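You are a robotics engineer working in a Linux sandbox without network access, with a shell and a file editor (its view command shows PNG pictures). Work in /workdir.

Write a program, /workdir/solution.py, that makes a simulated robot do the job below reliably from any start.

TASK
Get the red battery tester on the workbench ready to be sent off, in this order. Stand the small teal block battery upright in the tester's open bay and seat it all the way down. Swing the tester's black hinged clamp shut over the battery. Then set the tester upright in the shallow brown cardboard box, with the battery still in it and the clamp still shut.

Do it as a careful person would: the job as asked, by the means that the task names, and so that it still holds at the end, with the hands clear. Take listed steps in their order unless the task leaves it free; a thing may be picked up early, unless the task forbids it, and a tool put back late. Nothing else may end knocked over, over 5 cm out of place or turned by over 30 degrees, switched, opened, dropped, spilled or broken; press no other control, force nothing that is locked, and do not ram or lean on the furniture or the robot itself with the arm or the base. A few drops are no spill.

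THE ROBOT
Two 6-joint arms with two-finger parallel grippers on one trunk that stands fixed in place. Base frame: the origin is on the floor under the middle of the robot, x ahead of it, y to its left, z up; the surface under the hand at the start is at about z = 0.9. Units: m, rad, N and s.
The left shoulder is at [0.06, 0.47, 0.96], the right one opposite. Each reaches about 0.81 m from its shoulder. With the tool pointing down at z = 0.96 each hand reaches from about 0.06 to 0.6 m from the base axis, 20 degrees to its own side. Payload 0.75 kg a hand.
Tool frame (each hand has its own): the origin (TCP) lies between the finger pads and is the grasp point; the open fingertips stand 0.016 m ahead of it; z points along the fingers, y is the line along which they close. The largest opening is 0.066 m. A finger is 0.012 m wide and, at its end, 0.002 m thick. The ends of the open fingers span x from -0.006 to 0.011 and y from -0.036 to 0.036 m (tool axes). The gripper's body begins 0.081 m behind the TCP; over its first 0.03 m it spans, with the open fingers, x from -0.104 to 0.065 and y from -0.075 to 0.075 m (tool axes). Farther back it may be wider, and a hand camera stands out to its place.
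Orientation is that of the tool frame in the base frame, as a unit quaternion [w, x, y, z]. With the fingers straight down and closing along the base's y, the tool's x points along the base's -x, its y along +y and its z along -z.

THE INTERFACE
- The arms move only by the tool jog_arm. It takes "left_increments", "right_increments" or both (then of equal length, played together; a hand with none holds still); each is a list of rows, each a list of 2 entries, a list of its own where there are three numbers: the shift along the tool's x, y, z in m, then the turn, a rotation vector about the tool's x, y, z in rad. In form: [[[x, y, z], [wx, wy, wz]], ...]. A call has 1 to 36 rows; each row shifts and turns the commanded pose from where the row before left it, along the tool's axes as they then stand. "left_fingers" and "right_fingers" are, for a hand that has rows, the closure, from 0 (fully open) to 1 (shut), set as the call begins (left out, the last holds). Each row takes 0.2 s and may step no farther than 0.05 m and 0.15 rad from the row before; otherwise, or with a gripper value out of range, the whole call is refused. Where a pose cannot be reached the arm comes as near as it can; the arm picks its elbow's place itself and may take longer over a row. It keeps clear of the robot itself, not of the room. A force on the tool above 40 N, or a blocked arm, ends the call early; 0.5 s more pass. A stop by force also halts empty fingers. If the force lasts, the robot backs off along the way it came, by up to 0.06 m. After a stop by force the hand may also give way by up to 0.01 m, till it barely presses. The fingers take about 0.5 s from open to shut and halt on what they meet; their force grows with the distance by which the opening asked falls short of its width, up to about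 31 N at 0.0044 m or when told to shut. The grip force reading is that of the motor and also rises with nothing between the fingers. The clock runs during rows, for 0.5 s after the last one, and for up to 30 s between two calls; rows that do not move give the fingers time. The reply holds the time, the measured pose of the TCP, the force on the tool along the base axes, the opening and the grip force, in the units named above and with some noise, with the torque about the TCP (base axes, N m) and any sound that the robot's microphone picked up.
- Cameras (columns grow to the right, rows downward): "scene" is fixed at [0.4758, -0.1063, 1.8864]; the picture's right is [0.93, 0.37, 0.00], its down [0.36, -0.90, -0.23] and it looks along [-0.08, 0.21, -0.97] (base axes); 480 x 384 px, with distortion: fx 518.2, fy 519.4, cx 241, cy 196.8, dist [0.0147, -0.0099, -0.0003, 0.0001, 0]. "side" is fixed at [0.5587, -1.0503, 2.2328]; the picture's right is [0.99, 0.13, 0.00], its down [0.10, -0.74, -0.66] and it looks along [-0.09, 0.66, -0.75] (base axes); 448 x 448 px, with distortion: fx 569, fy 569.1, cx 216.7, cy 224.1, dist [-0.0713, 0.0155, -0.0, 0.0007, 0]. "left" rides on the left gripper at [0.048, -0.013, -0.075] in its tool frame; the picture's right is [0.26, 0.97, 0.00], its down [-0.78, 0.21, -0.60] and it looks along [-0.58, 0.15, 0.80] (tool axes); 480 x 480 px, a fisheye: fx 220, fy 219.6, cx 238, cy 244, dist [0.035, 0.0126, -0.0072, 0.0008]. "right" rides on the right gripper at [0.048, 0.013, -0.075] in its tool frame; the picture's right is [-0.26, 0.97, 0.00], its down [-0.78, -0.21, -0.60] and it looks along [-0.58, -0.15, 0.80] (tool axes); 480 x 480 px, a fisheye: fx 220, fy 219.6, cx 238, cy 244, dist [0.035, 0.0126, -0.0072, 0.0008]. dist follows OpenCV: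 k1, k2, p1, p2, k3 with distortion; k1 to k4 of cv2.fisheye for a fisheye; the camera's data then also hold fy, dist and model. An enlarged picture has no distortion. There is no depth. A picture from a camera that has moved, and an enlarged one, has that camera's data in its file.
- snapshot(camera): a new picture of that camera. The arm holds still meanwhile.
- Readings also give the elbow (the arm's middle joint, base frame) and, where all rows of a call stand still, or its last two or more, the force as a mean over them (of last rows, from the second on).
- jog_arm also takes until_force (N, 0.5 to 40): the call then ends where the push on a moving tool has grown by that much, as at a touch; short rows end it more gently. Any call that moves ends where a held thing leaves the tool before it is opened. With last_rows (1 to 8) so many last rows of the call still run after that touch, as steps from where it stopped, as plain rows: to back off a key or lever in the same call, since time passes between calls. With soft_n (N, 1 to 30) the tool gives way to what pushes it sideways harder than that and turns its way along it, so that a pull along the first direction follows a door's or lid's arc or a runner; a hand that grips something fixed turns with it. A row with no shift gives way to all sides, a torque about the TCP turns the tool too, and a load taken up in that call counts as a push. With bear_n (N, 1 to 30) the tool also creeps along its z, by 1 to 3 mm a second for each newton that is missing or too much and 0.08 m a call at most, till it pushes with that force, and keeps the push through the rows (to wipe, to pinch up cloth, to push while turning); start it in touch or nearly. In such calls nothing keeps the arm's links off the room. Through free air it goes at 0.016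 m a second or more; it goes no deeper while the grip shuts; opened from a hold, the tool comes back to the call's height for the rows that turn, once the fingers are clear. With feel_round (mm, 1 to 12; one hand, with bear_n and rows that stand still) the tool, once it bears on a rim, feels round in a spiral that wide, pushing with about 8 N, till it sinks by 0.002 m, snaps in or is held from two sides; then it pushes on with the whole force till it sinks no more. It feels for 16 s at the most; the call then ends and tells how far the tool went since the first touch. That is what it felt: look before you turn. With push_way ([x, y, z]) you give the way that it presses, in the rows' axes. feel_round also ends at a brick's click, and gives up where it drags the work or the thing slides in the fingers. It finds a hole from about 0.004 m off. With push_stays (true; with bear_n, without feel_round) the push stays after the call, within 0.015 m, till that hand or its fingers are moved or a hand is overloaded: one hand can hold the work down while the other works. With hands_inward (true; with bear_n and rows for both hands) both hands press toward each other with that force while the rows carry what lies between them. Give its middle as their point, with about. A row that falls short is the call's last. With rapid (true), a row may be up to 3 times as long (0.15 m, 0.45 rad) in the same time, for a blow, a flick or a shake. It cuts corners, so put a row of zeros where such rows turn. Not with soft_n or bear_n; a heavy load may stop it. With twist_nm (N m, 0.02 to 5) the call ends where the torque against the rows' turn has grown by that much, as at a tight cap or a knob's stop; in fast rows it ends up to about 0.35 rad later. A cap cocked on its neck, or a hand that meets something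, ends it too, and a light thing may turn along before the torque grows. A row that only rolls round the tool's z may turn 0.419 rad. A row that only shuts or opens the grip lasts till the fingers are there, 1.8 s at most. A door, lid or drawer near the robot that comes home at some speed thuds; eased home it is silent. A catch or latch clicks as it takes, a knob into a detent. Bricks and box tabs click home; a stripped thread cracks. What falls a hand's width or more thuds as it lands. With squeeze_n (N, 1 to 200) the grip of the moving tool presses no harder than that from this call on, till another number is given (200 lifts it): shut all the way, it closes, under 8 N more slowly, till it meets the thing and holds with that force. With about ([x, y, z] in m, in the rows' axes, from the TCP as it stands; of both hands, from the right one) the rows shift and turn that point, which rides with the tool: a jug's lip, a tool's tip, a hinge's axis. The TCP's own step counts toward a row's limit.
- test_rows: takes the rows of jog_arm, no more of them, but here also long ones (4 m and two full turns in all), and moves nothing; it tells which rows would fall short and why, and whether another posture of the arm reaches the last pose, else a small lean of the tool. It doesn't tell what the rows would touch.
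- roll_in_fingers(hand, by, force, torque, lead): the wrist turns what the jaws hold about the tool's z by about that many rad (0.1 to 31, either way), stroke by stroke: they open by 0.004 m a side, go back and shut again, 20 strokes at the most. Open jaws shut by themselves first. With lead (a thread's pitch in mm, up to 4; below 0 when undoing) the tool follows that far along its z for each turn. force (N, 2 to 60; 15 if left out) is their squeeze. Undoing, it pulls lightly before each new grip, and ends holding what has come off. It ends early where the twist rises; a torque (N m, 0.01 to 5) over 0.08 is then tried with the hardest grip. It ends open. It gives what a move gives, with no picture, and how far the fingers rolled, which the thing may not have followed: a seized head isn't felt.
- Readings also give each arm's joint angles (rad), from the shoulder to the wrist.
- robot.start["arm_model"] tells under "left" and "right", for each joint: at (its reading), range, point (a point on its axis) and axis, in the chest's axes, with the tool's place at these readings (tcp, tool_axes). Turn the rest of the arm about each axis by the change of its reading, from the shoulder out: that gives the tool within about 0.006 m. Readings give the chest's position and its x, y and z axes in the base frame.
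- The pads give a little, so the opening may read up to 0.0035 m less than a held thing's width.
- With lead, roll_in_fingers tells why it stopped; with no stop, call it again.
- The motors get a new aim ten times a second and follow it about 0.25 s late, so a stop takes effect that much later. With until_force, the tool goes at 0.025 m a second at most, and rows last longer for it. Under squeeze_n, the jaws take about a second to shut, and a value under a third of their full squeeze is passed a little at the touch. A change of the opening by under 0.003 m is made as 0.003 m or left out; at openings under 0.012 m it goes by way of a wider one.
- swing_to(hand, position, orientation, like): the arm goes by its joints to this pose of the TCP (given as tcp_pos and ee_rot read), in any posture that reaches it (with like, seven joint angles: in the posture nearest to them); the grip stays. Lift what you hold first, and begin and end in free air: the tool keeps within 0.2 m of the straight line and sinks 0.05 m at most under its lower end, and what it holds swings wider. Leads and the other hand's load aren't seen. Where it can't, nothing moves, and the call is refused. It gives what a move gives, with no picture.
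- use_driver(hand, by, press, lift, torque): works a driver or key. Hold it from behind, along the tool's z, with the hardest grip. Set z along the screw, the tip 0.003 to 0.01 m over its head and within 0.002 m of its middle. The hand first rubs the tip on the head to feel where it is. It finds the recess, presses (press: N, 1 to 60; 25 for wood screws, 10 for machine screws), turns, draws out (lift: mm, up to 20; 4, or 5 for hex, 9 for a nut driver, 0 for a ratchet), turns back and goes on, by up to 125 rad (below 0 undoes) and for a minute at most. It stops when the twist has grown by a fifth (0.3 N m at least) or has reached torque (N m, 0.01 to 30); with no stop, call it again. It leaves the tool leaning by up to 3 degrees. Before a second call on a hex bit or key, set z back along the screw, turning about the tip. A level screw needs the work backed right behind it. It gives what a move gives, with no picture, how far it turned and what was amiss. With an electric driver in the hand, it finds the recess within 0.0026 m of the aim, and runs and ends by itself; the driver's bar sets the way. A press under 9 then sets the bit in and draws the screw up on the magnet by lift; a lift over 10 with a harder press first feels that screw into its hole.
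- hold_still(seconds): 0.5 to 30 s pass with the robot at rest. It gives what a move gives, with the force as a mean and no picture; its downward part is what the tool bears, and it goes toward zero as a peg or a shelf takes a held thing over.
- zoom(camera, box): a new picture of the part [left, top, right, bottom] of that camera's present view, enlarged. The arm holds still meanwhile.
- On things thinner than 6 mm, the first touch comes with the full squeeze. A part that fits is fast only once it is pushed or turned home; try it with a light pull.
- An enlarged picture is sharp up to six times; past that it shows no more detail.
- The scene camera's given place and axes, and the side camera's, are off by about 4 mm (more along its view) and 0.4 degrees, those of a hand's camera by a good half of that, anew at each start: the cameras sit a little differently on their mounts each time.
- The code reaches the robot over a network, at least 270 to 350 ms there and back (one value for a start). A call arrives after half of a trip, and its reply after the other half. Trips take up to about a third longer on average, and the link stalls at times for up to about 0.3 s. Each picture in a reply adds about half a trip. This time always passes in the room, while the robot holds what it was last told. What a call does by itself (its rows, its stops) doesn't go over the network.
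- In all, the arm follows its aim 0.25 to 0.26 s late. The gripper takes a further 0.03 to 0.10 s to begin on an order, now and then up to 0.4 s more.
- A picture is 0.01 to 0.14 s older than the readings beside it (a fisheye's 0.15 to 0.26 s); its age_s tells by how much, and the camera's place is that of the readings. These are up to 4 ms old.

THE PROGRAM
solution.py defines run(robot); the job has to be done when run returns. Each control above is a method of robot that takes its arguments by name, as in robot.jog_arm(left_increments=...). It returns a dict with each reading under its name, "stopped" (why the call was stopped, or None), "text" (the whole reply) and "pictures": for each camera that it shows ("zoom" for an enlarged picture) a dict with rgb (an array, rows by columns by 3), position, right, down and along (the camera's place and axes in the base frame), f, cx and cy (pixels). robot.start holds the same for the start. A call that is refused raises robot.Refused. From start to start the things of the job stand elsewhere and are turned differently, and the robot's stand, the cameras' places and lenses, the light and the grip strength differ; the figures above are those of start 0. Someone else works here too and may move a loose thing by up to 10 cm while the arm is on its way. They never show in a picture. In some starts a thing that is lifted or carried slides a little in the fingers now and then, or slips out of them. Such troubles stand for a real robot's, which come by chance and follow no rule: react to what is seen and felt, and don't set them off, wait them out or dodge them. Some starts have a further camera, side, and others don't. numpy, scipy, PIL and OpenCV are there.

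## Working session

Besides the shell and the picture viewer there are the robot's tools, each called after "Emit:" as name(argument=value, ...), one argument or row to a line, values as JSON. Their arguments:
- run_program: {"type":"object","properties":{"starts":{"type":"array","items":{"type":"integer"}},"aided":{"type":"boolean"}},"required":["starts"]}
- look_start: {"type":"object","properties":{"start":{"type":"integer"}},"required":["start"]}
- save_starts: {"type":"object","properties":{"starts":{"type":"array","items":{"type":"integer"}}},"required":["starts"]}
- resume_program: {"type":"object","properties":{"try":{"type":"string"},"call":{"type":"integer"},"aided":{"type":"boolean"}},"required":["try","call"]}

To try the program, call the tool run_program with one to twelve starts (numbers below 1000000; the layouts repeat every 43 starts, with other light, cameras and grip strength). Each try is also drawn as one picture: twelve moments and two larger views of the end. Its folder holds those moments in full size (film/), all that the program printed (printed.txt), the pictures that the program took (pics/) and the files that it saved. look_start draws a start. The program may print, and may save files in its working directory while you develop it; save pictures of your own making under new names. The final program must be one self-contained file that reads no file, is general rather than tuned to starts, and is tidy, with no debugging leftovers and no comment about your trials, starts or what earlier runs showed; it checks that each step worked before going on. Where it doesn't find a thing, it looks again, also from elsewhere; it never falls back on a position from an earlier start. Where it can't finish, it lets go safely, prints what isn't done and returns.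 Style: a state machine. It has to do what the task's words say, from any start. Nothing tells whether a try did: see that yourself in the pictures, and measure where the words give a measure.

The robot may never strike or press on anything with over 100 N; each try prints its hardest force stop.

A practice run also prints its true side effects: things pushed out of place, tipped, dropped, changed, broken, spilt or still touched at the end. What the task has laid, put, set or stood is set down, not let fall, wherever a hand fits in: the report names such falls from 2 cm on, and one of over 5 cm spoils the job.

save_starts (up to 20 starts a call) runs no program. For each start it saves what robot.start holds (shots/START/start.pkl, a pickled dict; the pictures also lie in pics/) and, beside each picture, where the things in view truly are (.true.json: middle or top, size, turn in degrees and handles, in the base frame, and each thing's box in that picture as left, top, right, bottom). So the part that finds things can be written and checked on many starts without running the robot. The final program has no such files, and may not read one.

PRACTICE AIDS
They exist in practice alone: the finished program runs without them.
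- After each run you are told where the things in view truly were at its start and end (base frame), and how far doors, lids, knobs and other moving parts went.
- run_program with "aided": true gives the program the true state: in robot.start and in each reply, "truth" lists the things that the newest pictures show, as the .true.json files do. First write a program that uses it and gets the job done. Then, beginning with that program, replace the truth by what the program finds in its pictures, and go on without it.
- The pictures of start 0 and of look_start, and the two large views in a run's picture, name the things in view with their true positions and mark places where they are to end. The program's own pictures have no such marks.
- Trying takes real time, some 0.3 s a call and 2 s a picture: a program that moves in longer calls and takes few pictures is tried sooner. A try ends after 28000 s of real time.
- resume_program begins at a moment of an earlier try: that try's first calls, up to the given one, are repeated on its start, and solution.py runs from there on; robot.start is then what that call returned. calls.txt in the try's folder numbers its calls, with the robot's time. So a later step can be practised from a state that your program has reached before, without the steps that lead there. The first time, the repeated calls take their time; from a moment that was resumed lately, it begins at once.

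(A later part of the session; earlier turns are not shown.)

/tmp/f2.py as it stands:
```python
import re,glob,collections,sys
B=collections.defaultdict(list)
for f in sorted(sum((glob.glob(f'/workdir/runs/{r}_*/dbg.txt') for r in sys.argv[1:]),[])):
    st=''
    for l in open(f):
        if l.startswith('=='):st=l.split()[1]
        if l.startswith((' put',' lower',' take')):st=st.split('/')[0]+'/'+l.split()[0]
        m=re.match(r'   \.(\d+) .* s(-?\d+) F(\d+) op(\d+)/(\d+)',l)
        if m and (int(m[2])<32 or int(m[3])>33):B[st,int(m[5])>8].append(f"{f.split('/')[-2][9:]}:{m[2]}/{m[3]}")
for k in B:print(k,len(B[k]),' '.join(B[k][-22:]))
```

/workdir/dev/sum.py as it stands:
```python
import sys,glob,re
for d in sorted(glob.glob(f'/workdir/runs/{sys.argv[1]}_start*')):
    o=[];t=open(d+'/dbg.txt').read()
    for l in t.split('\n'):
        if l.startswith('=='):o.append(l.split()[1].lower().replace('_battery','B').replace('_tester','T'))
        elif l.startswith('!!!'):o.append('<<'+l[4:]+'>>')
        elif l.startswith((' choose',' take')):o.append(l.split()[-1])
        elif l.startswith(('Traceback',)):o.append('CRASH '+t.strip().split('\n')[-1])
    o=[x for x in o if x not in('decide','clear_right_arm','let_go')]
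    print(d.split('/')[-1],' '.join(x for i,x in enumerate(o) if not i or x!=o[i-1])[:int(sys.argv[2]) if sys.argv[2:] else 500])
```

Emit:
run_program(
  starts=[3053,3067,3069,3082,3083,3084,3065,3078,3091,3092,3072,3075],
  aided=true,
)

```text
start 3053: the program ran to its end; ended at 361 s after 197 calls; force stops 0; side effects: none; picture: runs/040_start3053/film.png
truly, at the start (base frame, m): block battery middle [0.361, 0.215, 0.924], turned -178.0 degrees; battery tester bay top [0.589, 0.142, 0.93], turned -117.0 degrees; battery tester contact clamp middle [0.607, 0.177, 1.016], turned to 115.0 degrees (shut 0.0, open 115.0); battery tester middle [0.547, 0.135, 0.939], turned -27.0 degrees; ornament box top [0.5, -0.1, 0.904], turned -180.0 degrees; empty can middle [0.4, -0.5, 0.961], turned -90.0 degrees; battery tester test button middle [0.567, 0.1, 0.938], slid to -0.0 (shut 0.0, open 0.004); pool water tester read button middle [0.537, 0.4, 0.943], slid to -0.0 (shut 0.0, open 0.004); pool water tester middle [0.6, 0.4, 0.922], turned -90.0 degrees; pool water tester light cap middle [0.637, 0.4, 0.973], turned to -0.0 degrees (shut 0.0, open 110.0); ornament box middle [0.5, -0.1, 0.93], turned -180.0 degrees
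truly, at the end (base frame, m): block battery middle [0.44, -0.069, 0.958], turned 50.0 degrees; battery tester bay top [0.438, -0.07, 0.934], turned -39.0 degrees; battery tester contact clamp middle [0.441, -0.073, 0.988], turned to 1.1 degrees (shut 0.0, open 115.0); battery tester middle [0.436, -0.112, 0.943], turned 51.0 degrees; ornament box top [0.5, -0.1, 0.904], turned -180.0 degrees; empty can middle [0.4, -0.5, 0.961], turned -90.0 degrees; pool water tester read button middle [0.537, 0.4, 0.943], slid to -0.0 (shut 0.0, open 0.004); battery tester test button middle [0.474, -0.1, 0.942], slid to -0.0 (shut 0.0, open 0.004); ornament box middle [0.5, -0.1, 0.93], turned -180.0 degrees; pool water tester light cap middle [0.637, 0.4, 0.973], turned to -0.0 degrees (shut 0.0, open 110.0)
truly, parts that move: battery tester contact clamp turns from 0 (shut) to 115 (open) degrees: 115 at the start, 1 to 115 on the way, 1.1 at the end; battery tester test button slides from 0 (shut) to 4 (open) mm: -0 at the start, -0 to -0 on the way, -0 at the end; pool water tester read button slides from 0 (shut) to 4 (open) mm: -0 at the start, -0 to -0 on the way, -0 at the end; pool water tester light cap turns from 0 (shut) to 110 (open) degrees: -0 at the start, -0 to -0 on the way, -0 at the end; battery drawer slides from 0 (shut) to 400 (open) mm: 0 at the start, 0 to 0 on the way, 0 at the end; bulb drawer slides from 0 (shut) to 400 (open) mm: 0 at the start, 0 to 0 on the way, 0 at the end; pool test drawer slides from 0 (shut) to 400 (open) mm: 0 at the start, 0 to 0 on the way, 0 at the end; date label printer power switch turns from 0 (shut) to 36 (open) degrees: -0 at the start, -0 to -0 on the way, -0 at the end
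Done.

start 3067: the program ran to its end; ended at 194 s after 111 calls; force stops 0; side effects: none; picture: runs/040_start3067/film.png
truly, at the start (base frame, m): block battery middle [0.416, 0.291, 0.924], turned -84.0 degrees; battery tester bay top [0.605, 0.266, 0.93], turned -69.0 degrees; battery tester contact clamp middle [0.591, 0.304, 1.016], turned to 115.0 degrees (shut 0.0, open 115.0); battery tester middle [0.582, 0.231, 0.939], turned 21.0 degrees; ornament box top [0.49, -0.024, 0.904], turned -4.0 degrees; empty can middle [0.45, -0.45, 0.961], turned -90.0 degrees; battery tester test button middle [0.622, 0.222, 0.938], slid to -0.0 (shut 0.0, open 0.004); ornament box middle [0.49, -0.024, 0.93], turned -4.0 degrees; pool water tester read button middle [0.587, 0.45, 0.943], slid to -0.0 (shut 0.0, open 0.004)
truly, at the end (base frame, m): block battery middle [0.57, 0.015, 0.958], turned 68.0 degrees; battery tester bay top [0.568, 0.013, 0.934], turned -23.0 degrees; battery tester contact clamp middle [0.573, 0.011, 0.988], turned to 1.0 degrees (shut 0.0, open 115.0); battery tester middle [0.578, -0.028, 0.943], turned 67.0 degrees; ornament box top [0.49, -0.024, 0.904], turned -4.0 degrees; empty can middle [0.45, -0.45, 0.961], turned -90.0 degrees; ornament box middle [0.49, -0.024, 0.93], turned -4.0 degrees; battery tester test button middle [0.611, -0.005, 0.942], slid to -0.0 (shut 0.0, open 0.004)
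truly, parts that move: battery tester contact clamp turns from 0 (shut) to 115 (open) degrees: 115 at the start, 1 to 115 on the way, 1 at the end; battery tester test button slides from 0 (shut) to 4 (open) mm: -0 at the start, -0 to -0 on the way, -0 at the end; pool water tester read button slides from 0 (shut) to 4 (open) mm: -0 at the start, -0 to -0 on the way, -0 at the end; pool water tester light cap turns from 0 (shut) to 110 (open) degrees: -0 at the start, -0 to -0 on the way, -0 at the end; battery drawer slides from 0 (shut) to 400 (open) mm: 0 at the start, 0 to 0 on the way, 0 at the end; pool test drawer slides from 0 (shut) to 400 (open) mm: 0 at the start, 0 to 0 on the way, 0 at the end; date label printer power switch turns from 0 (shut) to 36 (open) degrees: -0 at the start, -0 to -0 on the way, -0 at the end; date label printer print button slides from 0 (shut) to 4 (open) mm: -0 at the start, -0 to -0 on the way, -0 at the end
Done.

start 3069: the program ran to its end; ended at 495 s after 239 calls; force stops 0; side effects: none; picture: runs/040_start3069/film.png
truly, at the start (base frame, m): block battery middle [0.612, 0.244, 0.924], turned -68.0 degrees; battery tester bay top [0.459, 0.192, 0.93], turned -35.0 degrees; battery tester contact clamp middle [0.426, 0.215, 1.016], turned to 115.0 degrees (shut 0.0, open 115.0); battery tester middle [0.46, 0.15, 0.939], turned 55.0 degrees; ornament box top [0.5, -0.1, 0.904], turned -180.0 degrees; empty can middle [0.4, -0.5, 0.961], turned -90.0 degrees; battery tester test button middle [0.498, 0.165, 0.938], slid to -0.0 (shut 0.0, open 0.004); pool water tester read button middle [0.537, 0.4, 0.943], slid to -0.0 (shut 0.0, open 0.004); pool water tester middle [0.6, 0.4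, 0.922], turned -90.0 degrees; pool water tester light cap middle [0.637, 0.4, 0.973], turned to -0.0 degrees (shut 0.0, open 110.0); ornament box middle [0.5, -0.1, 0.93], turned -180.0 degrees
truly, at the end (base frame, m): block battery middle [0.431, -0.073, 0.958], turned 50.0 degrees; battery tester bay top [0.432, -0.074, 0.934], turned -40.0 degrees; battery tester contact clamp middle [0.436, -0.077, 0.988], turned to 1.2 degrees (shut 0.0, open 115.0); battery tester middle [0.43, -0.116, 0.943], turned 50.0 degrees; ornament box top [0.5, -0.1, 0.904], turned -180.0 degrees; empty can middle [0.4, -0.5, 0.961], turned -90.0 degrees; pool water tester read button middle [0.537, 0.4, 0.943], slid to -0.0 (shut 0.0, open 0.004); battery tester test button middle [0.468, -0.104, 0.942], slid to -0.0 (shut 0.0, open 0.004); pool water tester light cap middle [0.637, 0.4, 0.973], turned to -0.0 degrees (shut 0.0, open 110.0)
truly, parts that move: battery tester contact clamp turns from 0 (shut) to 115 (open) degrees: 115 at the start, -0 to 115 on the way, 1.2 at the end; battery tester test button slides from 0 (shut) to 4 (open) mm: -0 at the start, -0 to -0 on the way, -0 at the end; pool water tester read button slides from 0 (shut) to 4 (open) mm: -0 at the start, -0 to -0 on the way, -0 at the end; pool water tester light cap turns from 0 (shut) to 110 (open) degrees: -0 at the start, -0 to -0 on the way, -0 at the end; battery drawer slides from 0 (shut) to 400 (open) mm: 0 at the start, 0 to 0 on the way, 0 at the end; pool test drawer slides from 0 (shut) to 400 (open) mm: 0 at the start, 0 to 0 on the way, 0 at the end; date label printer power switch turns from 0 (shut) to 36 (open) degrees: -0 at the start, -0 to -0 on the way, -0 at the end; date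 label printer print button slides from 0 (shut) to 4 (open) mm: -0 at the start, -0 to -0 on the way, -0 at the end
Done.

start 3082: the program ran to its end; ended at 330 s after 178 calls; force stops 0; side effects: none; picture: runs/040_start3082/film.png
truly, at the start (base frame, m): block battery middle [0.532, 0.185, 0.924], turned -34.0 degrees; battery tester bay top [0.496, 0.096, 0.93], turned -95.0 degrees; battery tester contact clamp middle [0.499, 0.136, 1.016], turned to 115.0 degrees (shut 0.0, open 115.0); battery tester middle [0.46, 0.074, 0.939], turned -5.0 degrees; ornament box top [0.59, -0.15, 0.904], turned 0.0 degrees; battery tester test button middle [0.492, 0.049, 0.938], slid to -0.0 (shut 0.0, open 0.004); pool water tester read button middle [0.587, 0.35, 0.943], slid to -0.0 (shut 0.0, open 0.004); ornament box middle [0.59, -0.15, 0.93], turned 0.0 degrees; pool water tester middle [0.65, 0.35, 0.922], turned -90.0 degrees; pool water tester light cap middle [0.687, 0.35, 0.973], turned to -0.0 degrees (shut 0.0, open 110.0)
truly, at the end (base frame, m): block battery middle [0.481, -0.085, 0.958], turned 60.0 degrees; battery tester bay top [0.482, -0.086, 0.934], turned -30.0 degrees; battery tester contact clamp middle [0.487, -0.088, 0.988], turned to 1.2 degrees (shut 0.0, open 115.0); battery tester middle [0.487, -0.128, 0.943], turned 60.0 degrees; ornament box top [0.59, -0.15, 0.904], turned 0.0 degrees; empty can middle [0.45, -0.55, 0.961], turned -90.0 degrees; pool water tester read button middle [0.587, 0.35, 0.943], slid to -0.0 (shut 0.0, open 0.004); battery tester test button middle [0.523, -0.109, 0.942], slid to -0.0 (shut 0.0, open 0.004)
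truly, parts that move: battery tester contact clamp turns from 0 (shut) to 115 (open) degrees: 115 at the start, 1.2 to 115 on the way, 1.2 at the end; battery tester test button slides from 0 (shut) to 4 (open) mm: -0 at the start, -0 to -0 on the way, -0 at the end; pool water tester read button slides from 0 (shut) to 4 (open) mm: -0 at the start, -0 to -0 on the way, -0 at the end; pool water tester light cap turns from 0 (shut) to 110 (open) degrees: -0 at the start, -0 to -0 on the way, -0 at the end; battery drawer slides from 0 (shut) to 400 (open) mm: 0 at the start, 0 to 0 on the way, 0 at the end; pool test drawer slides from 0 (shut) to 400 (open) mm: 0 at the start, 0 to 0 on the way, 0 at the end; bulb drawer slides from 0 (shut) to 400 (open) mm: 0 at the start, 0 to 0 on the way, 0 at the end; date label printer power switch turns from 0 (shut) to 36 (open) degrees: -0 at the start, -0 to -0 on the way, -0 at the end
Done.

start 3083: the program ran to its end; ended at 256 s after 139 calls; force stops 0; side effects: none; picture: runs/040_start3083/film.png
truly, at the start (base frame, m): block battery middle [0.558, 0.206, 0.924], turned 36.0 degrees; battery tester bay top [0.398, 0.14, 0.93], turned -6.0 degrees; battery tester contact clamp middle [0.358, 0.144, 1.016], turned to 115.0 degrees (shut 0.0, open 115.0); battery tester middle [0.419, 0.103, 0.939], turned 84.0 degrees; ornament box top [0.5, -0.15, 0.904], turned -180.0 degrees; empty can middle [0.4, -0.55, 0.961], turned -90.0 degrees; battery tester test button middle [0.445, 0.134, 0.938], slid to -0.0 (shut 0.0, open 0.004); pool water tester read button middle [0.537, 0.35, 0.943], slid to -0.0 (shut 0.0, open 0.004); pool water tester middle [0.6, 0.35, 0.922], turned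 -90.0 degrees; pool water tester light cap middle [0.637, 0.35, 0.973], turned to -0.0 degrees (shut 0.0, open 110.0); test vial middle [0.68, 0.23, 0.931], turned -180.0 degrees; date label printer middle [0.663, -0.37, 0.955], turned -90.0 degrees
truly, at the end (base frame, m): block battery middle [0.422, -0.132, 0.958], turned 39.0 degrees; battery tester bay top [0.422, -0.132, 0.934], turned -51.0 degrees; battery tester contact clamp middle [0.425, -0.136, 0.988], turned to 1.1 degrees (shut 0.0, open 115.0); battery tester middle [0.411, -0.173, 0.943], turned 39.0 degrees; ornament box top [0.5, -0.15, 0.904], turned -180.0 degrees; empty can middle [0.4, -0.55, 0.961], turned -90.0 degrees; pool water tester read button middle [0.537, 0.35, 0.943], slid to -0.0 (shut 0.0, open 0.004); battery tester test button middle [0.451, -0.169, 0.942], slid to -0.0 (shut 0.0, open 0.004); pool water tester light cap middle [0.637, 0.35, 0.973], turned to -0.0 degrees (shut 0.0, open 110.0); pool water tester middle [0.6, 0.35, 0.922], turned -90.0 degrees; date label printer middle [0.663, -0.37, 0.955], turned -90.0 degrees
truly, parts that move: battery tester contact clamp turns from 0 (shut) to 115 (open) degrees: 115 at the start, 1.1 to 115 on the way, 1.1 at the end; battery tester test button slides from 0 (shut) to 4 (open) mm: -0 at the start, -0 to -0 on the way, -0 at the end; pool water tester read button slides from 0 (shut) to 4 (open) mm: -0 at the start, -0 to -0 on the way, -0 at the end; pool water tester light cap turns from 0 (shut) to 110 (open) degrees: -0 at the start, -0 to -0 on the way, -0 at the end; battery drawer slides from 0 (shut) to 400 (open) mm: 0 at the start, 0 to 0 on the way, 0 at the end; pool test drawer slides from 0 (shut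) to 400 (open) mm: 0 at the start, 0 to 0 on the way, 0 at the end; bulb drawer slides from 0 (shut) to 400 (open) mm: 0 at the start, 0 to 0 on the way, 0 at the end; date label printer power switch turns from 0 (shut) to 36 (open) degrees: -0 at the start, -0 to -0 on the way, -0 at the end
Done.

start 3084: the program ran to its end; ended at 197 s after 112 calls; force stops 0; side effects: none; picture: runs/040_start3084/film.png
truly, at the start (base frame, m): block battery middle [0.48, 0.195, 0.924], turned 101.0 degrees; battery tester bay top [0.635, 0.158, 0.93], turned 119.0 degrees; battery tester contact clamp middle [0.654, 0.123, 1.016], turned to 115.0 degrees (shut 0.0, open 115.0); battery tester middle [0.652, 0.197, 0.939], turned -151.0 degrees; ornament box top [0.55, -0.05, 0.904], turned 180.0 degrees; ornament box middle [0.55, -0.05, 0.93], turned 180.0 degrees; battery tester test button middle [0.612, 0.199, 0.938], slid to -0.0 (shut 0.0, open 0.004); pool water tester read button middle [0.587, 0.45, 0.943], slid to -0.0 (shut 0.0, open 0.004)
truly, at the end (base frame, m): block battery middle [0.484, -0.022, 0.958], turned 49.0 degrees; battery tester bay top [0.485, -0.022, 0.934], turned -41.0 degrees; battery tester contact clamp middle [0.489, -0.025, 0.988], turned to 1.1 degrees (shut 0.0, open 115.0); battery tester middle [0.482, -0.064, 0.943], turned 49.0 degrees; ornament box top [0.55, -0.05, 0.904], turned 180.0 degrees; empty can middle [0.45, -0.45, 0.961], turned -90.0 degrees; battery tester test button middle [0.521, -0.053, 0.942], slid to -0.0 (shut 0.0, open 0.004); ornament box middle [0.55, -0.05, 0.93], turned 180.0 degrees
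truly, parts that move: battery tester contact clamp turns from 0 (shut) to 115 (open) degrees: 115 at the start, 0.7 to 115 on the way, 1.1 at the end; battery tester test button slides from 0 (shut) to 4 (open) mm: -0 at the start, -0 to -0 on the way, -0 at the end; pool water tester read button slides from 0 (shut) to 4 (open) mm: -0 at the start, -0 to -0 on the way, -0 at the end; pool water tester light cap turns from 0 (shut) to 110 (open) degrees: -0 at the start, -0 to -0 on the way, -0 at the end; battery drawer slides from 0 (shut) to 400 (open) mm: 0 at the start, 0 to 0 on the way, 0 at the end; pool test drawer slides from 0 (shut) to 400 (open) mm: 0 at the start, 0 to 0 on the way, 0 at the end; date label printer power switch turns from 0 (shut) to 36 (open) degrees: -0 at the start, -0 to -0 on the way, -0 at the end; date label printer print button slides from 0 (shut) to 4 (open) mm: -0 at the start, -0 to -0 on the way, -0 at the end
Done.

start 3065: the program ran to its end; ended at 305 s after 164 calls; force stops 0; side effects: none; picture: runs/040_start3065/film.png
truly, at the start (base frame, m): block battery middle [0.447, 0.242, 0.924], turned 120.0 degrees; battery tester bay top [0.598, 0.19, 0.93], turned 53.0 degrees; battery tester contact clamp middle [0.574, 0.158, 1.016], turned to 115.0 degrees (shut 0.0, open 115.0); battery tester middle [0.64, 0.19, 0.939], turned 143.0 degrees; ornament box top [0.55, -0.05, 0.904], turned -180.0 degrees; empty can middle [0.45, -0.45, 0.961], turned -90.0 degrees; battery tester test button middle [0.626, 0.228, 0.938], slid to -0.0 (shut 0.0, open 0.004); pool water tester read button middle [0.587, 0.45, 0.943], slid to -0.0 (shut 0.0, open 0.004); pool water tester middle [0.65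, 0.45, 0.922], turned -90.0 degrees; pool water tester light cap middle [0.687, 0.45, 0.973], turned to -0.0 degrees (shut 0.0, open 110.0)
truly, at the end (base frame, m): block battery middle [0.484, -0.027, 0.958], turned 51.0 degrees; battery tester bay top [0.485, -0.027, 0.934], turned -39.0 degrees; battery tester contact clamp middle [0.489, -0.03, 0.988], turned to 1.1 degrees (shut 0.0, open 115.0); battery tester middle [0.483, -0.069, 0.943], turned 51.0 degrees; ornament box top [0.55, -0.05, 0.904], turned -180.0 degrees; empty can middle [0.45, -0.45, 0.961], turned -90.0 degrees; battery tester test button middle [0.522, -0.056, 0.942], slid to -0.0 (shut 0.0, open 0.004); ornament box middle [0.55, -0.05, 0.93], turned -180.0 degrees
truly, parts that move: battery tester contact clamp turns from 0 (shut) to 115 (open) degrees: 115 at the start, 1.1 to 115 on the way, 1.1 at the end; battery tester test button slides from 0 (shut) to 4 (open) mm: -0 at the start, -0 to -0 on the way, -0 at the end; pool water tester read button slides from 0 (shut) to 4 (open) mm: -0 at the start, -0 to -0 on the way, -0 at the end; pool water tester light cap turns from 0 (shut) to 110 (open) degrees: -0 at the start, -0 to -0 on the way, -0 at the end; battery drawer slides from 0 (shut) to 400 (open) mm: 0 at the start, 0 to 0 on the way, 0 at the end; pool test drawer slides from 0 (shut) to 400 (open) mm: 0 at the start, 0 to 0 on the way, 0 at the end; date label printer power switch turns from 0 (shut) to 36 (open) degrees: -0 at the start, -0 to -0 on the way, -0 at the end; date label printer print button slides from 0 (shut) to 4 (open) mm: -0 at the start, -0 to -0 on the way, -0 at the end
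Done.

start 3078: the program ran to its end; ended at 281 s after 152 calls; force stops 0; side effects: none; picture: runs/040_start3078/film.png
truly, at the start (base frame, m): block battery middle [0.397, 0.258, 0.924], turned 130.0 degrees; battery tester bay top [0.592, 0.178, 0.93], turned 58.0 degrees; battery tester contact clamp middle [0.57, 0.144, 1.016], turned to 115.0 degrees (shut 0.0, open 115.0); battery tester middle [0.634, 0.181, 0.939], turned 148.0 degrees; ornament box top [0.55, -0.05, 0.904], turned -180.0 degrees; empty can middle [0.45, -0.45, 0.961], turned -90.0 degrees; battery tester test button middle [0.617, 0.218, 0.938], slid to -0.0 (shut 0.0, open 0.004); pool water tester read button middle [0.587, 0.45, 0.943], slid to -0.0 (shut 0.0, open 0.004)
truly, at the end (base frame, m): block battery middle [0.479, -0.03, 0.958], turned 50.0 degrees; battery tester bay top [0.48, -0.03, 0.934], turned -40.0 degrees; battery tester contact clamp middle [0.484, -0.033, 0.988], turned to 1.2 degrees (shut 0.0, open 115.0); battery tester middle [0.478, -0.072, 0.943], turned 50.0 degrees; ornament box top [0.55, -0.05, 0.904], turned -180.0 degrees; empty can middle [0.45, -0.45, 0.961], turned -90.0 degrees; battery tester test button middle [0.517, -0.06, 0.942], slid to -0.0 (shut 0.0, open 0.004); ornament box middle [0.55, -0.05, 0.93], turned -180.0 degrees
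truly, parts that move: battery tester contact clamp turns from 0 (shut) to 115 (open) degrees: 115 at the start, 1.2 to 115 on the way, 1.2 at the end; battery tester test button slides from 0 (shut) to 4 (open) mm: -0 at the start, -0 to -0 on the way, -0 at the end; pool water tester read button slides from 0 (shut) to 4 (open) mm: -0 at the start, -0 to -0 on the way, -0 at the end; pool water tester light cap turns from 0 (shut) to 110 (open) degrees: -0 at the start, -0 to -0 on the way, -0 at the end; battery drawer slides from 0 (shut) to 400 (open) mm: 0 at the start, 0 to 0 on the way, 0 at the end; pool test drawer slides from 0 (shut) to 400 (open) mm: 0 at the start, 0 to 0 on the way, 0 at the end; date label printer power switch turns from 0 (shut) to 36 (open) degrees: -0 at the start, -0 to -0 on the way, -0 at the end; date label printer print button slides from 0 (shut) to 4 (open) mm: -0 at the start, -0 to -0 on the way, -0 at the end
Done.

start 3091: the program ran to its end; ended at 195 s after 117 calls; force stops 0; side effects: none; picture: runs/040_start3091/film.png
truly, at the start (base frame, m): block battery middle [0.391, 0.236, 0.924], turned 104.0 degrees; battery tester bay top [0.536, 0.057, 0.93], turned 126.0 degrees; battery tester contact clamp middle [0.56, 0.024, 1.016], turned to 115.0 degrees (shut 0.0, open 115.0); battery tester middle [0.549, 0.097, 0.939], turned -144.0 degrees; ornament box top [0.55, -0.15, 0.904], turned 180.0 degrees; battery tester test button middle [0.509, 0.094, 0.938], slid to -0.0 (shut 0.0, open 0.004); ornament box middle [0.55, -0.15, 0.93], turned 180.0 degrees; pool water tester read button middle [0.587, 0.35, 0.943], slid to -0.0 (shut 0.0, open 0.004)
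truly, at the end (base frame, m): block battery middle [0.472, -0.107, 0.958], turned 21.0 degrees; battery tester bay top [0.471, -0.107, 0.934], turned -69.0 degrees; battery tester contact clamp middle [0.473, -0.111, 0.988], turned to 1.1 degrees (shut 0.0, open 115.0); battery tester middle [0.448, -0.142, 0.943], turned 21.0 degrees; ornament box top [0.55, -0.15, 0.904], turned 180.0 degrees; empty can middle [0.45, -0.55, 0.961], turned -90.0 degrees; pool water tester read button middle [0.587, 0.35, 0.943], slid to -0.0 (shut 0.0, open 0.004); battery tester test button middle [0.488, -0.151, 0.942], slid to -0.0 (shut 0.0, open 0.004)
truly, parts that move: battery tester contact clamp turns from 0 (shut) to 115 (open) degrees: 115 at the start, 1.1 to 115 on the way, 1.1 at the end; battery tester test button slides from 0 (shut) to 4 (open) mm: -0 at the start, -0 to -0 on the way, -0 at the end; pool water tester read button slides from 0 (shut) to 4 (open) mm: -0 at the start, -0 to -0 on the way, -0 at the end; pool water tester light cap turns from 0 (shut) to 110 (open) degrees: -0 at the start, -0 to -0 on the way, -0 at the end; battery drawer slides from 0 (shut) to 400 (open) mm: 0 at the start, 0 to 0 on the way, 0 at the end; pool test drawer slides from 0 (shut) to 400 (open) mm: 0 at the start, 0 to 0 on the way, 0 at the end; date label printer power switch turns from 0 (shut) to 36 (open) degrees: -0 at the start, -0 to -0 on the way, -0 at the end; date label printer print button slides from 0 (shut) to 4 (open) mm: -0 at the start, -0 to -0 on the way, -0 at the end
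Done.

start 3092: the program ran to its end; ended at 260 s after 152 calls; force stops 0; side effects: none; picture: runs/040_start3092/film.png
truly, at the start (base frame, m): block battery middle [0.548, 0.267, 0.924], turned 45.0 degrees; battery tester bay top [0.59, 0.104, 0.93], turned -140.0 degrees; battery tester contact clamp middle [0.621, 0.13, 1.016], turned to 115.0 degrees (shut 0.0, open 115.0); battery tester middle [0.549, 0.114, 0.939], turned -50.0 degrees; ornament box top [0.529, -0.136, 0.904], turned -3.0 degrees; empty can middle [0.45, -0.55, 0.961], turned -90.0 degrees; battery tester test button middle [0.554, 0.074, 0.938], slid to -0.0 (shut 0.0, open 0.004); pool water tester read button middle [0.587, 0.35, 0.943], slid to -0.0 (shut 0.0, open 0.004); pool water tester middle [0.65, 0.35, 0.922], turned -90.0 degrees
truly, at the end (base frame, m): block battery middle [0.464, -0.107, 0.958], turned 45.0 degrees; battery tester bay top [0.465, -0.108, 0.934], turned -46.0 degrees; battery tester contact clamp middle [0.469, -0.112, 0.988], turned to 1.2 degrees (shut 0.0, open 115.0); battery tester middle [0.458, -0.15, 0.943], turned 44.0 degrees; ornament box top [0.529, -0.136, 0.904], turned -3.0 degrees; empty can middle [0.45, -0.55, 0.961], turned -90.0 degrees; pool water tester read button middle [0.587, 0.35, 0.943], slid to -0.0 (shut 0.0, open 0.004); battery tester test button middle [0.498, -0.142, 0.942], slid to -0.0 (shut 0.0, open 0.004)
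truly, parts that move: battery tester contact clamp turns from 0 (shut) to 115 (open) degrees: 115 at the start, 1.2 to 115 on the way, 1.2 at the end; battery tester test button slides from 0 (shut) to 4 (open) mm: -0 at the start, -0 to -0 on the way, -0 at the end; pool water tester read button slides from 0 (shut) to 4 (open) mm: -0 at the start, -0 to -0 on the way, -0 at the end; pool water tester light cap turns from 0 (shut) to 110 (open) degrees: -0 at the start, -0 to -0 on the way, -0 at the end; battery drawer slides from 0 (shut) to 400 (open) mm: 0 at the start, 0 to 0 on the way, 0 at the end; pool test drawer slides from 0 (shut) to 400 (open) mm: 0 at the start, 0 to 0 on the way, 0 at the end; bulb drawer slides from 0 (shut) to 400 (open) mm: 0 at the start, 0 to 0 on the way, 0 at the end; date label printer power switch turns from 0 (shut) to 36 (open) degrees: -0 at the start, -0 to -0 on the way, -0 at the end
Done.

start 3072: the program ran to its end; ended at 228 s after 119 calls; force stops 0; side effects: none; picture: runs/040_start3072/film.png
truly, at the start (base frame, m): block battery middle [0.385, 0.337, 0.924], turned 133.0 degrees; battery tester bay top [0.643, 0.294, 0.93], turned -71.0 degrees; battery tester contact clamp middle [0.63, 0.332, 1.016], turned to 115.0 degrees (shut 0.0, open 115.0); battery tester middle [0.619, 0.259, 0.939], turned 19.0 degrees; ornament box top [0.487, 0.004, 0.904], turned -177.0 degrees; empty can middle [0.4, -0.4, 0.961], turned -90.0 degrees; pool water tester read button middle [0.537, 0.5, 0.943], slid to -0.0 (shut 0.0, open 0.004)
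truly, at the end (base frame, m): block battery middle [0.416, -0.024, 0.958], turned 3.0 degrees; battery tester bay top [0.416, -0.026, 0.934], turned -88.0 degrees; battery tester contact clamp middle [0.416, -0.031, 0.988], turned to 1.2 degrees (shut 0.0, open 115.0); battery tester middle [0.383, -0.052, 0.943], turned 2.0 degrees; ornament box top [0.487, 0.004, 0.904], turned -177.0 degrees; empty can middle [0.4, -0.4, 0.961], turned -90.0 degrees; battery tester test button middle [0.418, -0.073, 0.942], slid to -0.0 (shut 0.0, open 0.004); ornament box middle [0.487, 0.004, 0.93], turned -177.0 degrees
truly, parts that move: battery tester contact clamp turns from 0 (shut) to 115 (open) degrees: 115 at the start, 1.2 to 115 on the way, 1.2 at the end; pool water tester read button slides from 0 (shut) to 4 (open) mm: -0 at the start, -0 to -0 on the way, -0 at the end; battery tester test button slides from 0 (shut) to 4 (open) mm: -0 at the start, -0 to -0 on the way, -0 at the end; pool water tester light cap turns from 0 (shut) to 110 (open) degrees: -0 at the start, -0 to -0 on the way, -0 at the end; battery drawer slides from 0 (shut) to 400 (open) mm: 0 at the start, 0 to 0 on the way, 0 at the end; pool test drawer slides from 0 (shut) to 400 (open) mm: 0 at the start, 0 to 0 on the way, 0 at the end; date label printer power switch turns from 0 (shut) to 36 (open) degrees: -0 at the start, -0 to -0 on the way, -0 at the end; date label printer print button slides from 0 (shut) to 4 (open) mm: -0 at the start, -0 to -0 on the way, -0 at the end
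Done.

start 3075: the program ran to its end; ended at 265 s after 140 calls; force stops 0; side effects: none; picture: runs/040_start3075/film.png
truly, at the start (base frame, m): block battery middle [0.559, 0.248, 0.924], turned 18.0 degrees; battery tester bay top [0.463, 0.132, 0.93], turned -163.0 degrees; battery tester contact clamp middle [0.501, 0.143, 1.016], turned to 115.0 degrees (shut 0.0, open 115.0); battery tester middle [0.429, 0.157, 0.939], turned -73.0 degrees; ornament box top [0.5, -0.1, 0.904], turned -180.0 degrees; empty can middle [0.4, -0.5, 0.961], turned -90.0 degrees; battery tester test button middle [0.418, 0.118, 0.938], slid to -0.0 (shut 0.0, open 0.004); pool water tester read button middle [0.537, 0.4, 0.943], slid to -0.0 (shut 0.0, open 0.004); pool water tester middle [0.6, 0.4, 0.922], turned -90.0 degrees; pool water tester light cap middle [0.637, 0.4, 0.973], turned to -0.0 degrees (shut 0.0, open 110.0); ornament box middle [0.5, -0.1, 0.93], turned -180.0 degrees
truly, at the end (base frame, m): block battery middle [0.436, -0.072, 0.958], turned 51.0 degrees; battery tester bay top [0.436, -0.074, 0.934], turned -39.0 degrees; battery tester contact clamp middle [0.44, -0.077, 0.988], turned to 1.2 degrees (shut 0.0, open 115.0); battery tester middle [0.435, -0.116, 0.943], turned 51.0 degrees; ornament box top [0.5, -0.1, 0.904], turned -180.0 degrees; empty can middle [0.4, -0.5, 0.961], turned -90.0 degrees; pool water tester read button middle [0.537, 0.4, 0.943], slid to -0.0 (shut 0.0, open 0.004); battery tester test button middle [0.473, -0.103, 0.942], slid to -0.0 (shut 0.0, open 0.004); pool water tester light cap middle [0.637, 0.4, 0.973], turned to -0.0 degrees (shut 0.0, open 110.0)
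truly, parts that move: battery tester contact clamp turns from 0 (shut) to 115 (open) degrees: 115 at the start, 1.2 to 115 on the way, 1.2 at the end; battery tester test button slides from 0 (shut) to 4 (open) mm: -0 at the start, -0 to -0 on the way, -0 at the end; pool water tester read button slides from 0 (shut) to 4 (open) mm: -0 at the start, -0 to -0 on the way, -0 at the end; pool water tester light cap turns from 0 (shut) to 110 (open) degrees: -0 at the start, -0 to -0 on the way, -0 at the end; battery drawer slides from 0 (shut) to 400 (open) mm: 0 at the start, 0 to 0 on the way, 0 at the end; pool test drawer slides from 0 (shut) to 400 (open) mm: 0 at the start, 0 to 0 on the way, 0 at the end; date label printer power switch turns from 0 (shut) to 36 (open) degrees: -0 at the start, -0 to -0 on the way, -0 at the end; date label printer print button slides from 0 (shut) to 4 (open) mm: -0 at the start, -0 to -0 on the way, -0 at the end
Done.
```

```bash
cd /workdir; python3 dev/sum.py 040 700 | sed 's/the arm stopped short (stopped in row [0-9]* (left hand): //g; s/; the commanded pose is now the measured one)//g; s/ inspect//g'; grep -l leant runs/039*/dbg.txt runs/040*/dbg.txt; python3 /tmp/f2.py 040 | cut -c1-250
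```

```text
040_start3053 survey takeB h-0t30 seatB <<the held thing left the tool>> survey shift h-0t-110 shift h180t50 takeB h-0t35 seatB shut_clamp h20t45 shift h-0t45 takeT h-90t47P boxT withdraw
040_start3065 survey shift h180t45 <<the tester has moved>> survey shift h180t50 shift h-90t40 takeB h90t15 seatB shut_clamp h180t15 takeT h-90t47P boxT withdraw
040_start3067 survey takeB h-0t30 seatB shut_clamp h-0t45 shift h-90t20 takeT h-90t50P boxT withdraw
040_start3069 survey shift h-0t50 <<the tester has been moved>> survey shift h-0t50 <<the held thing left the tool>> survey open_clamp h90t15 <<the clamp has not opened>> survey open_clamp h90t15 <<the clamp has not opened>> survey open_clamp h-90t10 takeB h90t30 seatB shut_clamp h180t30 shift h90t-0 takeT h-90t50P boxT withdraw
040_start3072 survey shift h-0t50 takeB h90t15 seatB shut_clamp h-0t45 takeT h-90t47P boxT withdraw
040_start3075 survey shift h-0t10 takeB h90t20 seatB shut_clamp h-0t45 shift h90t10 takeT h-90t47P boxT withdraw
040_start3078 survey shift h180t45 <<the tester has been moved>> survey shift h180t50 shift h90t-20 takeB h90t15 seatB shut_clamp h180t45 takeT h-90t47P boxT withdraw
040_start3082 survey shift h-90t50P takeB h90t20 seatB <<the tester has been moved>> survey shift h90t30 takeB h90t30 seatB shut_clamp h-0t30 takeT h-90t50P boxT withdraw
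040_start3083 survey shift h-90t50P shift h-0t30 takeB h90t20 seatB shut_clamp h180t45 takeT h-90t50P boxT withdraw
040_start3084 survey shift h90t35 takeB h90t15 seatB shut_clamp h180t30 takeT h-90t47P boxT withdraw
040_start3091 survey shift h90t25 takeB h90t20 seatB shut_clamp h180t30 takeT h-90t50P boxT withdraw
040_start3092 survey shift h-0t50 shift h-0t20 takeB h90t15 seatB shut_clamp h-0t45 takeT h-90t50P boxT withdraw
('LET_GO', False) 1 3069:27/24
('SEAT_BATTERY', True) 4 3072:30/30 3072:29/11 3072:31/33 3082:31/5
('SHIFT/put', True) 1 3075:29/27
('TAKE_BATTERY/take', False) 10 3082:12/34 3082:24/35 3082:23/10 3082:31/33 3082:11/34 3082:24/35 3082:23/10 3082:31/28 3084:18/29 3084:31/8
('TAKE_BATTERY/take', True) 3 3082:31/19 3082:26/7 3082:26/8
('LET_GO', True) 1 3082:22/31
('LET_GO/put', True) 1 3082:22/9
('LET_GO/lower', True) 4 3082:23/11 3082:25/34 3082:27/31 3082:27/3
('LET_GO/lower', False) 3 3082:27/14 3082:13/34 3082:13/31
('BOX_TESTER/put', True) 2 3082:25/34 3091:29/32
```

```bash
cd /workdir; ls; wc -l src/*.py; cat mk.sh; ls runs | tail -20
```

```text
__pycache__
dev
mk.sh
mont.py
pics
runs
shots
solution.py
src
start0
tab.py
   183 src/a_geom.py
   632 src/b_pic.py
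   271 src/c_arm.py
   438 src/d_plan.py
   561 src/e_job.py
  2085 total
#!/bin/sh
cd /workdir
if [ "$1" = final ]; then cat src/[a-e]_*.py > solution.py; else cat src/[a-e]_*.py dev/dbg.py ${1:+dev/force_$1.py} > solution.py; fi
python3 -m py_compile solution.py && echo built
037_start3012
038_start3009
039_start3002
039_start3009
039_start3011
039_start3019
039_start3030
039_start3038
040_start3053
040_start3065
040_start3067
040_start3069
040_start3072
040_start3075
040_start3078
040_start3082
040_start3083
040_start3084
040_start3091
040_start3092
```

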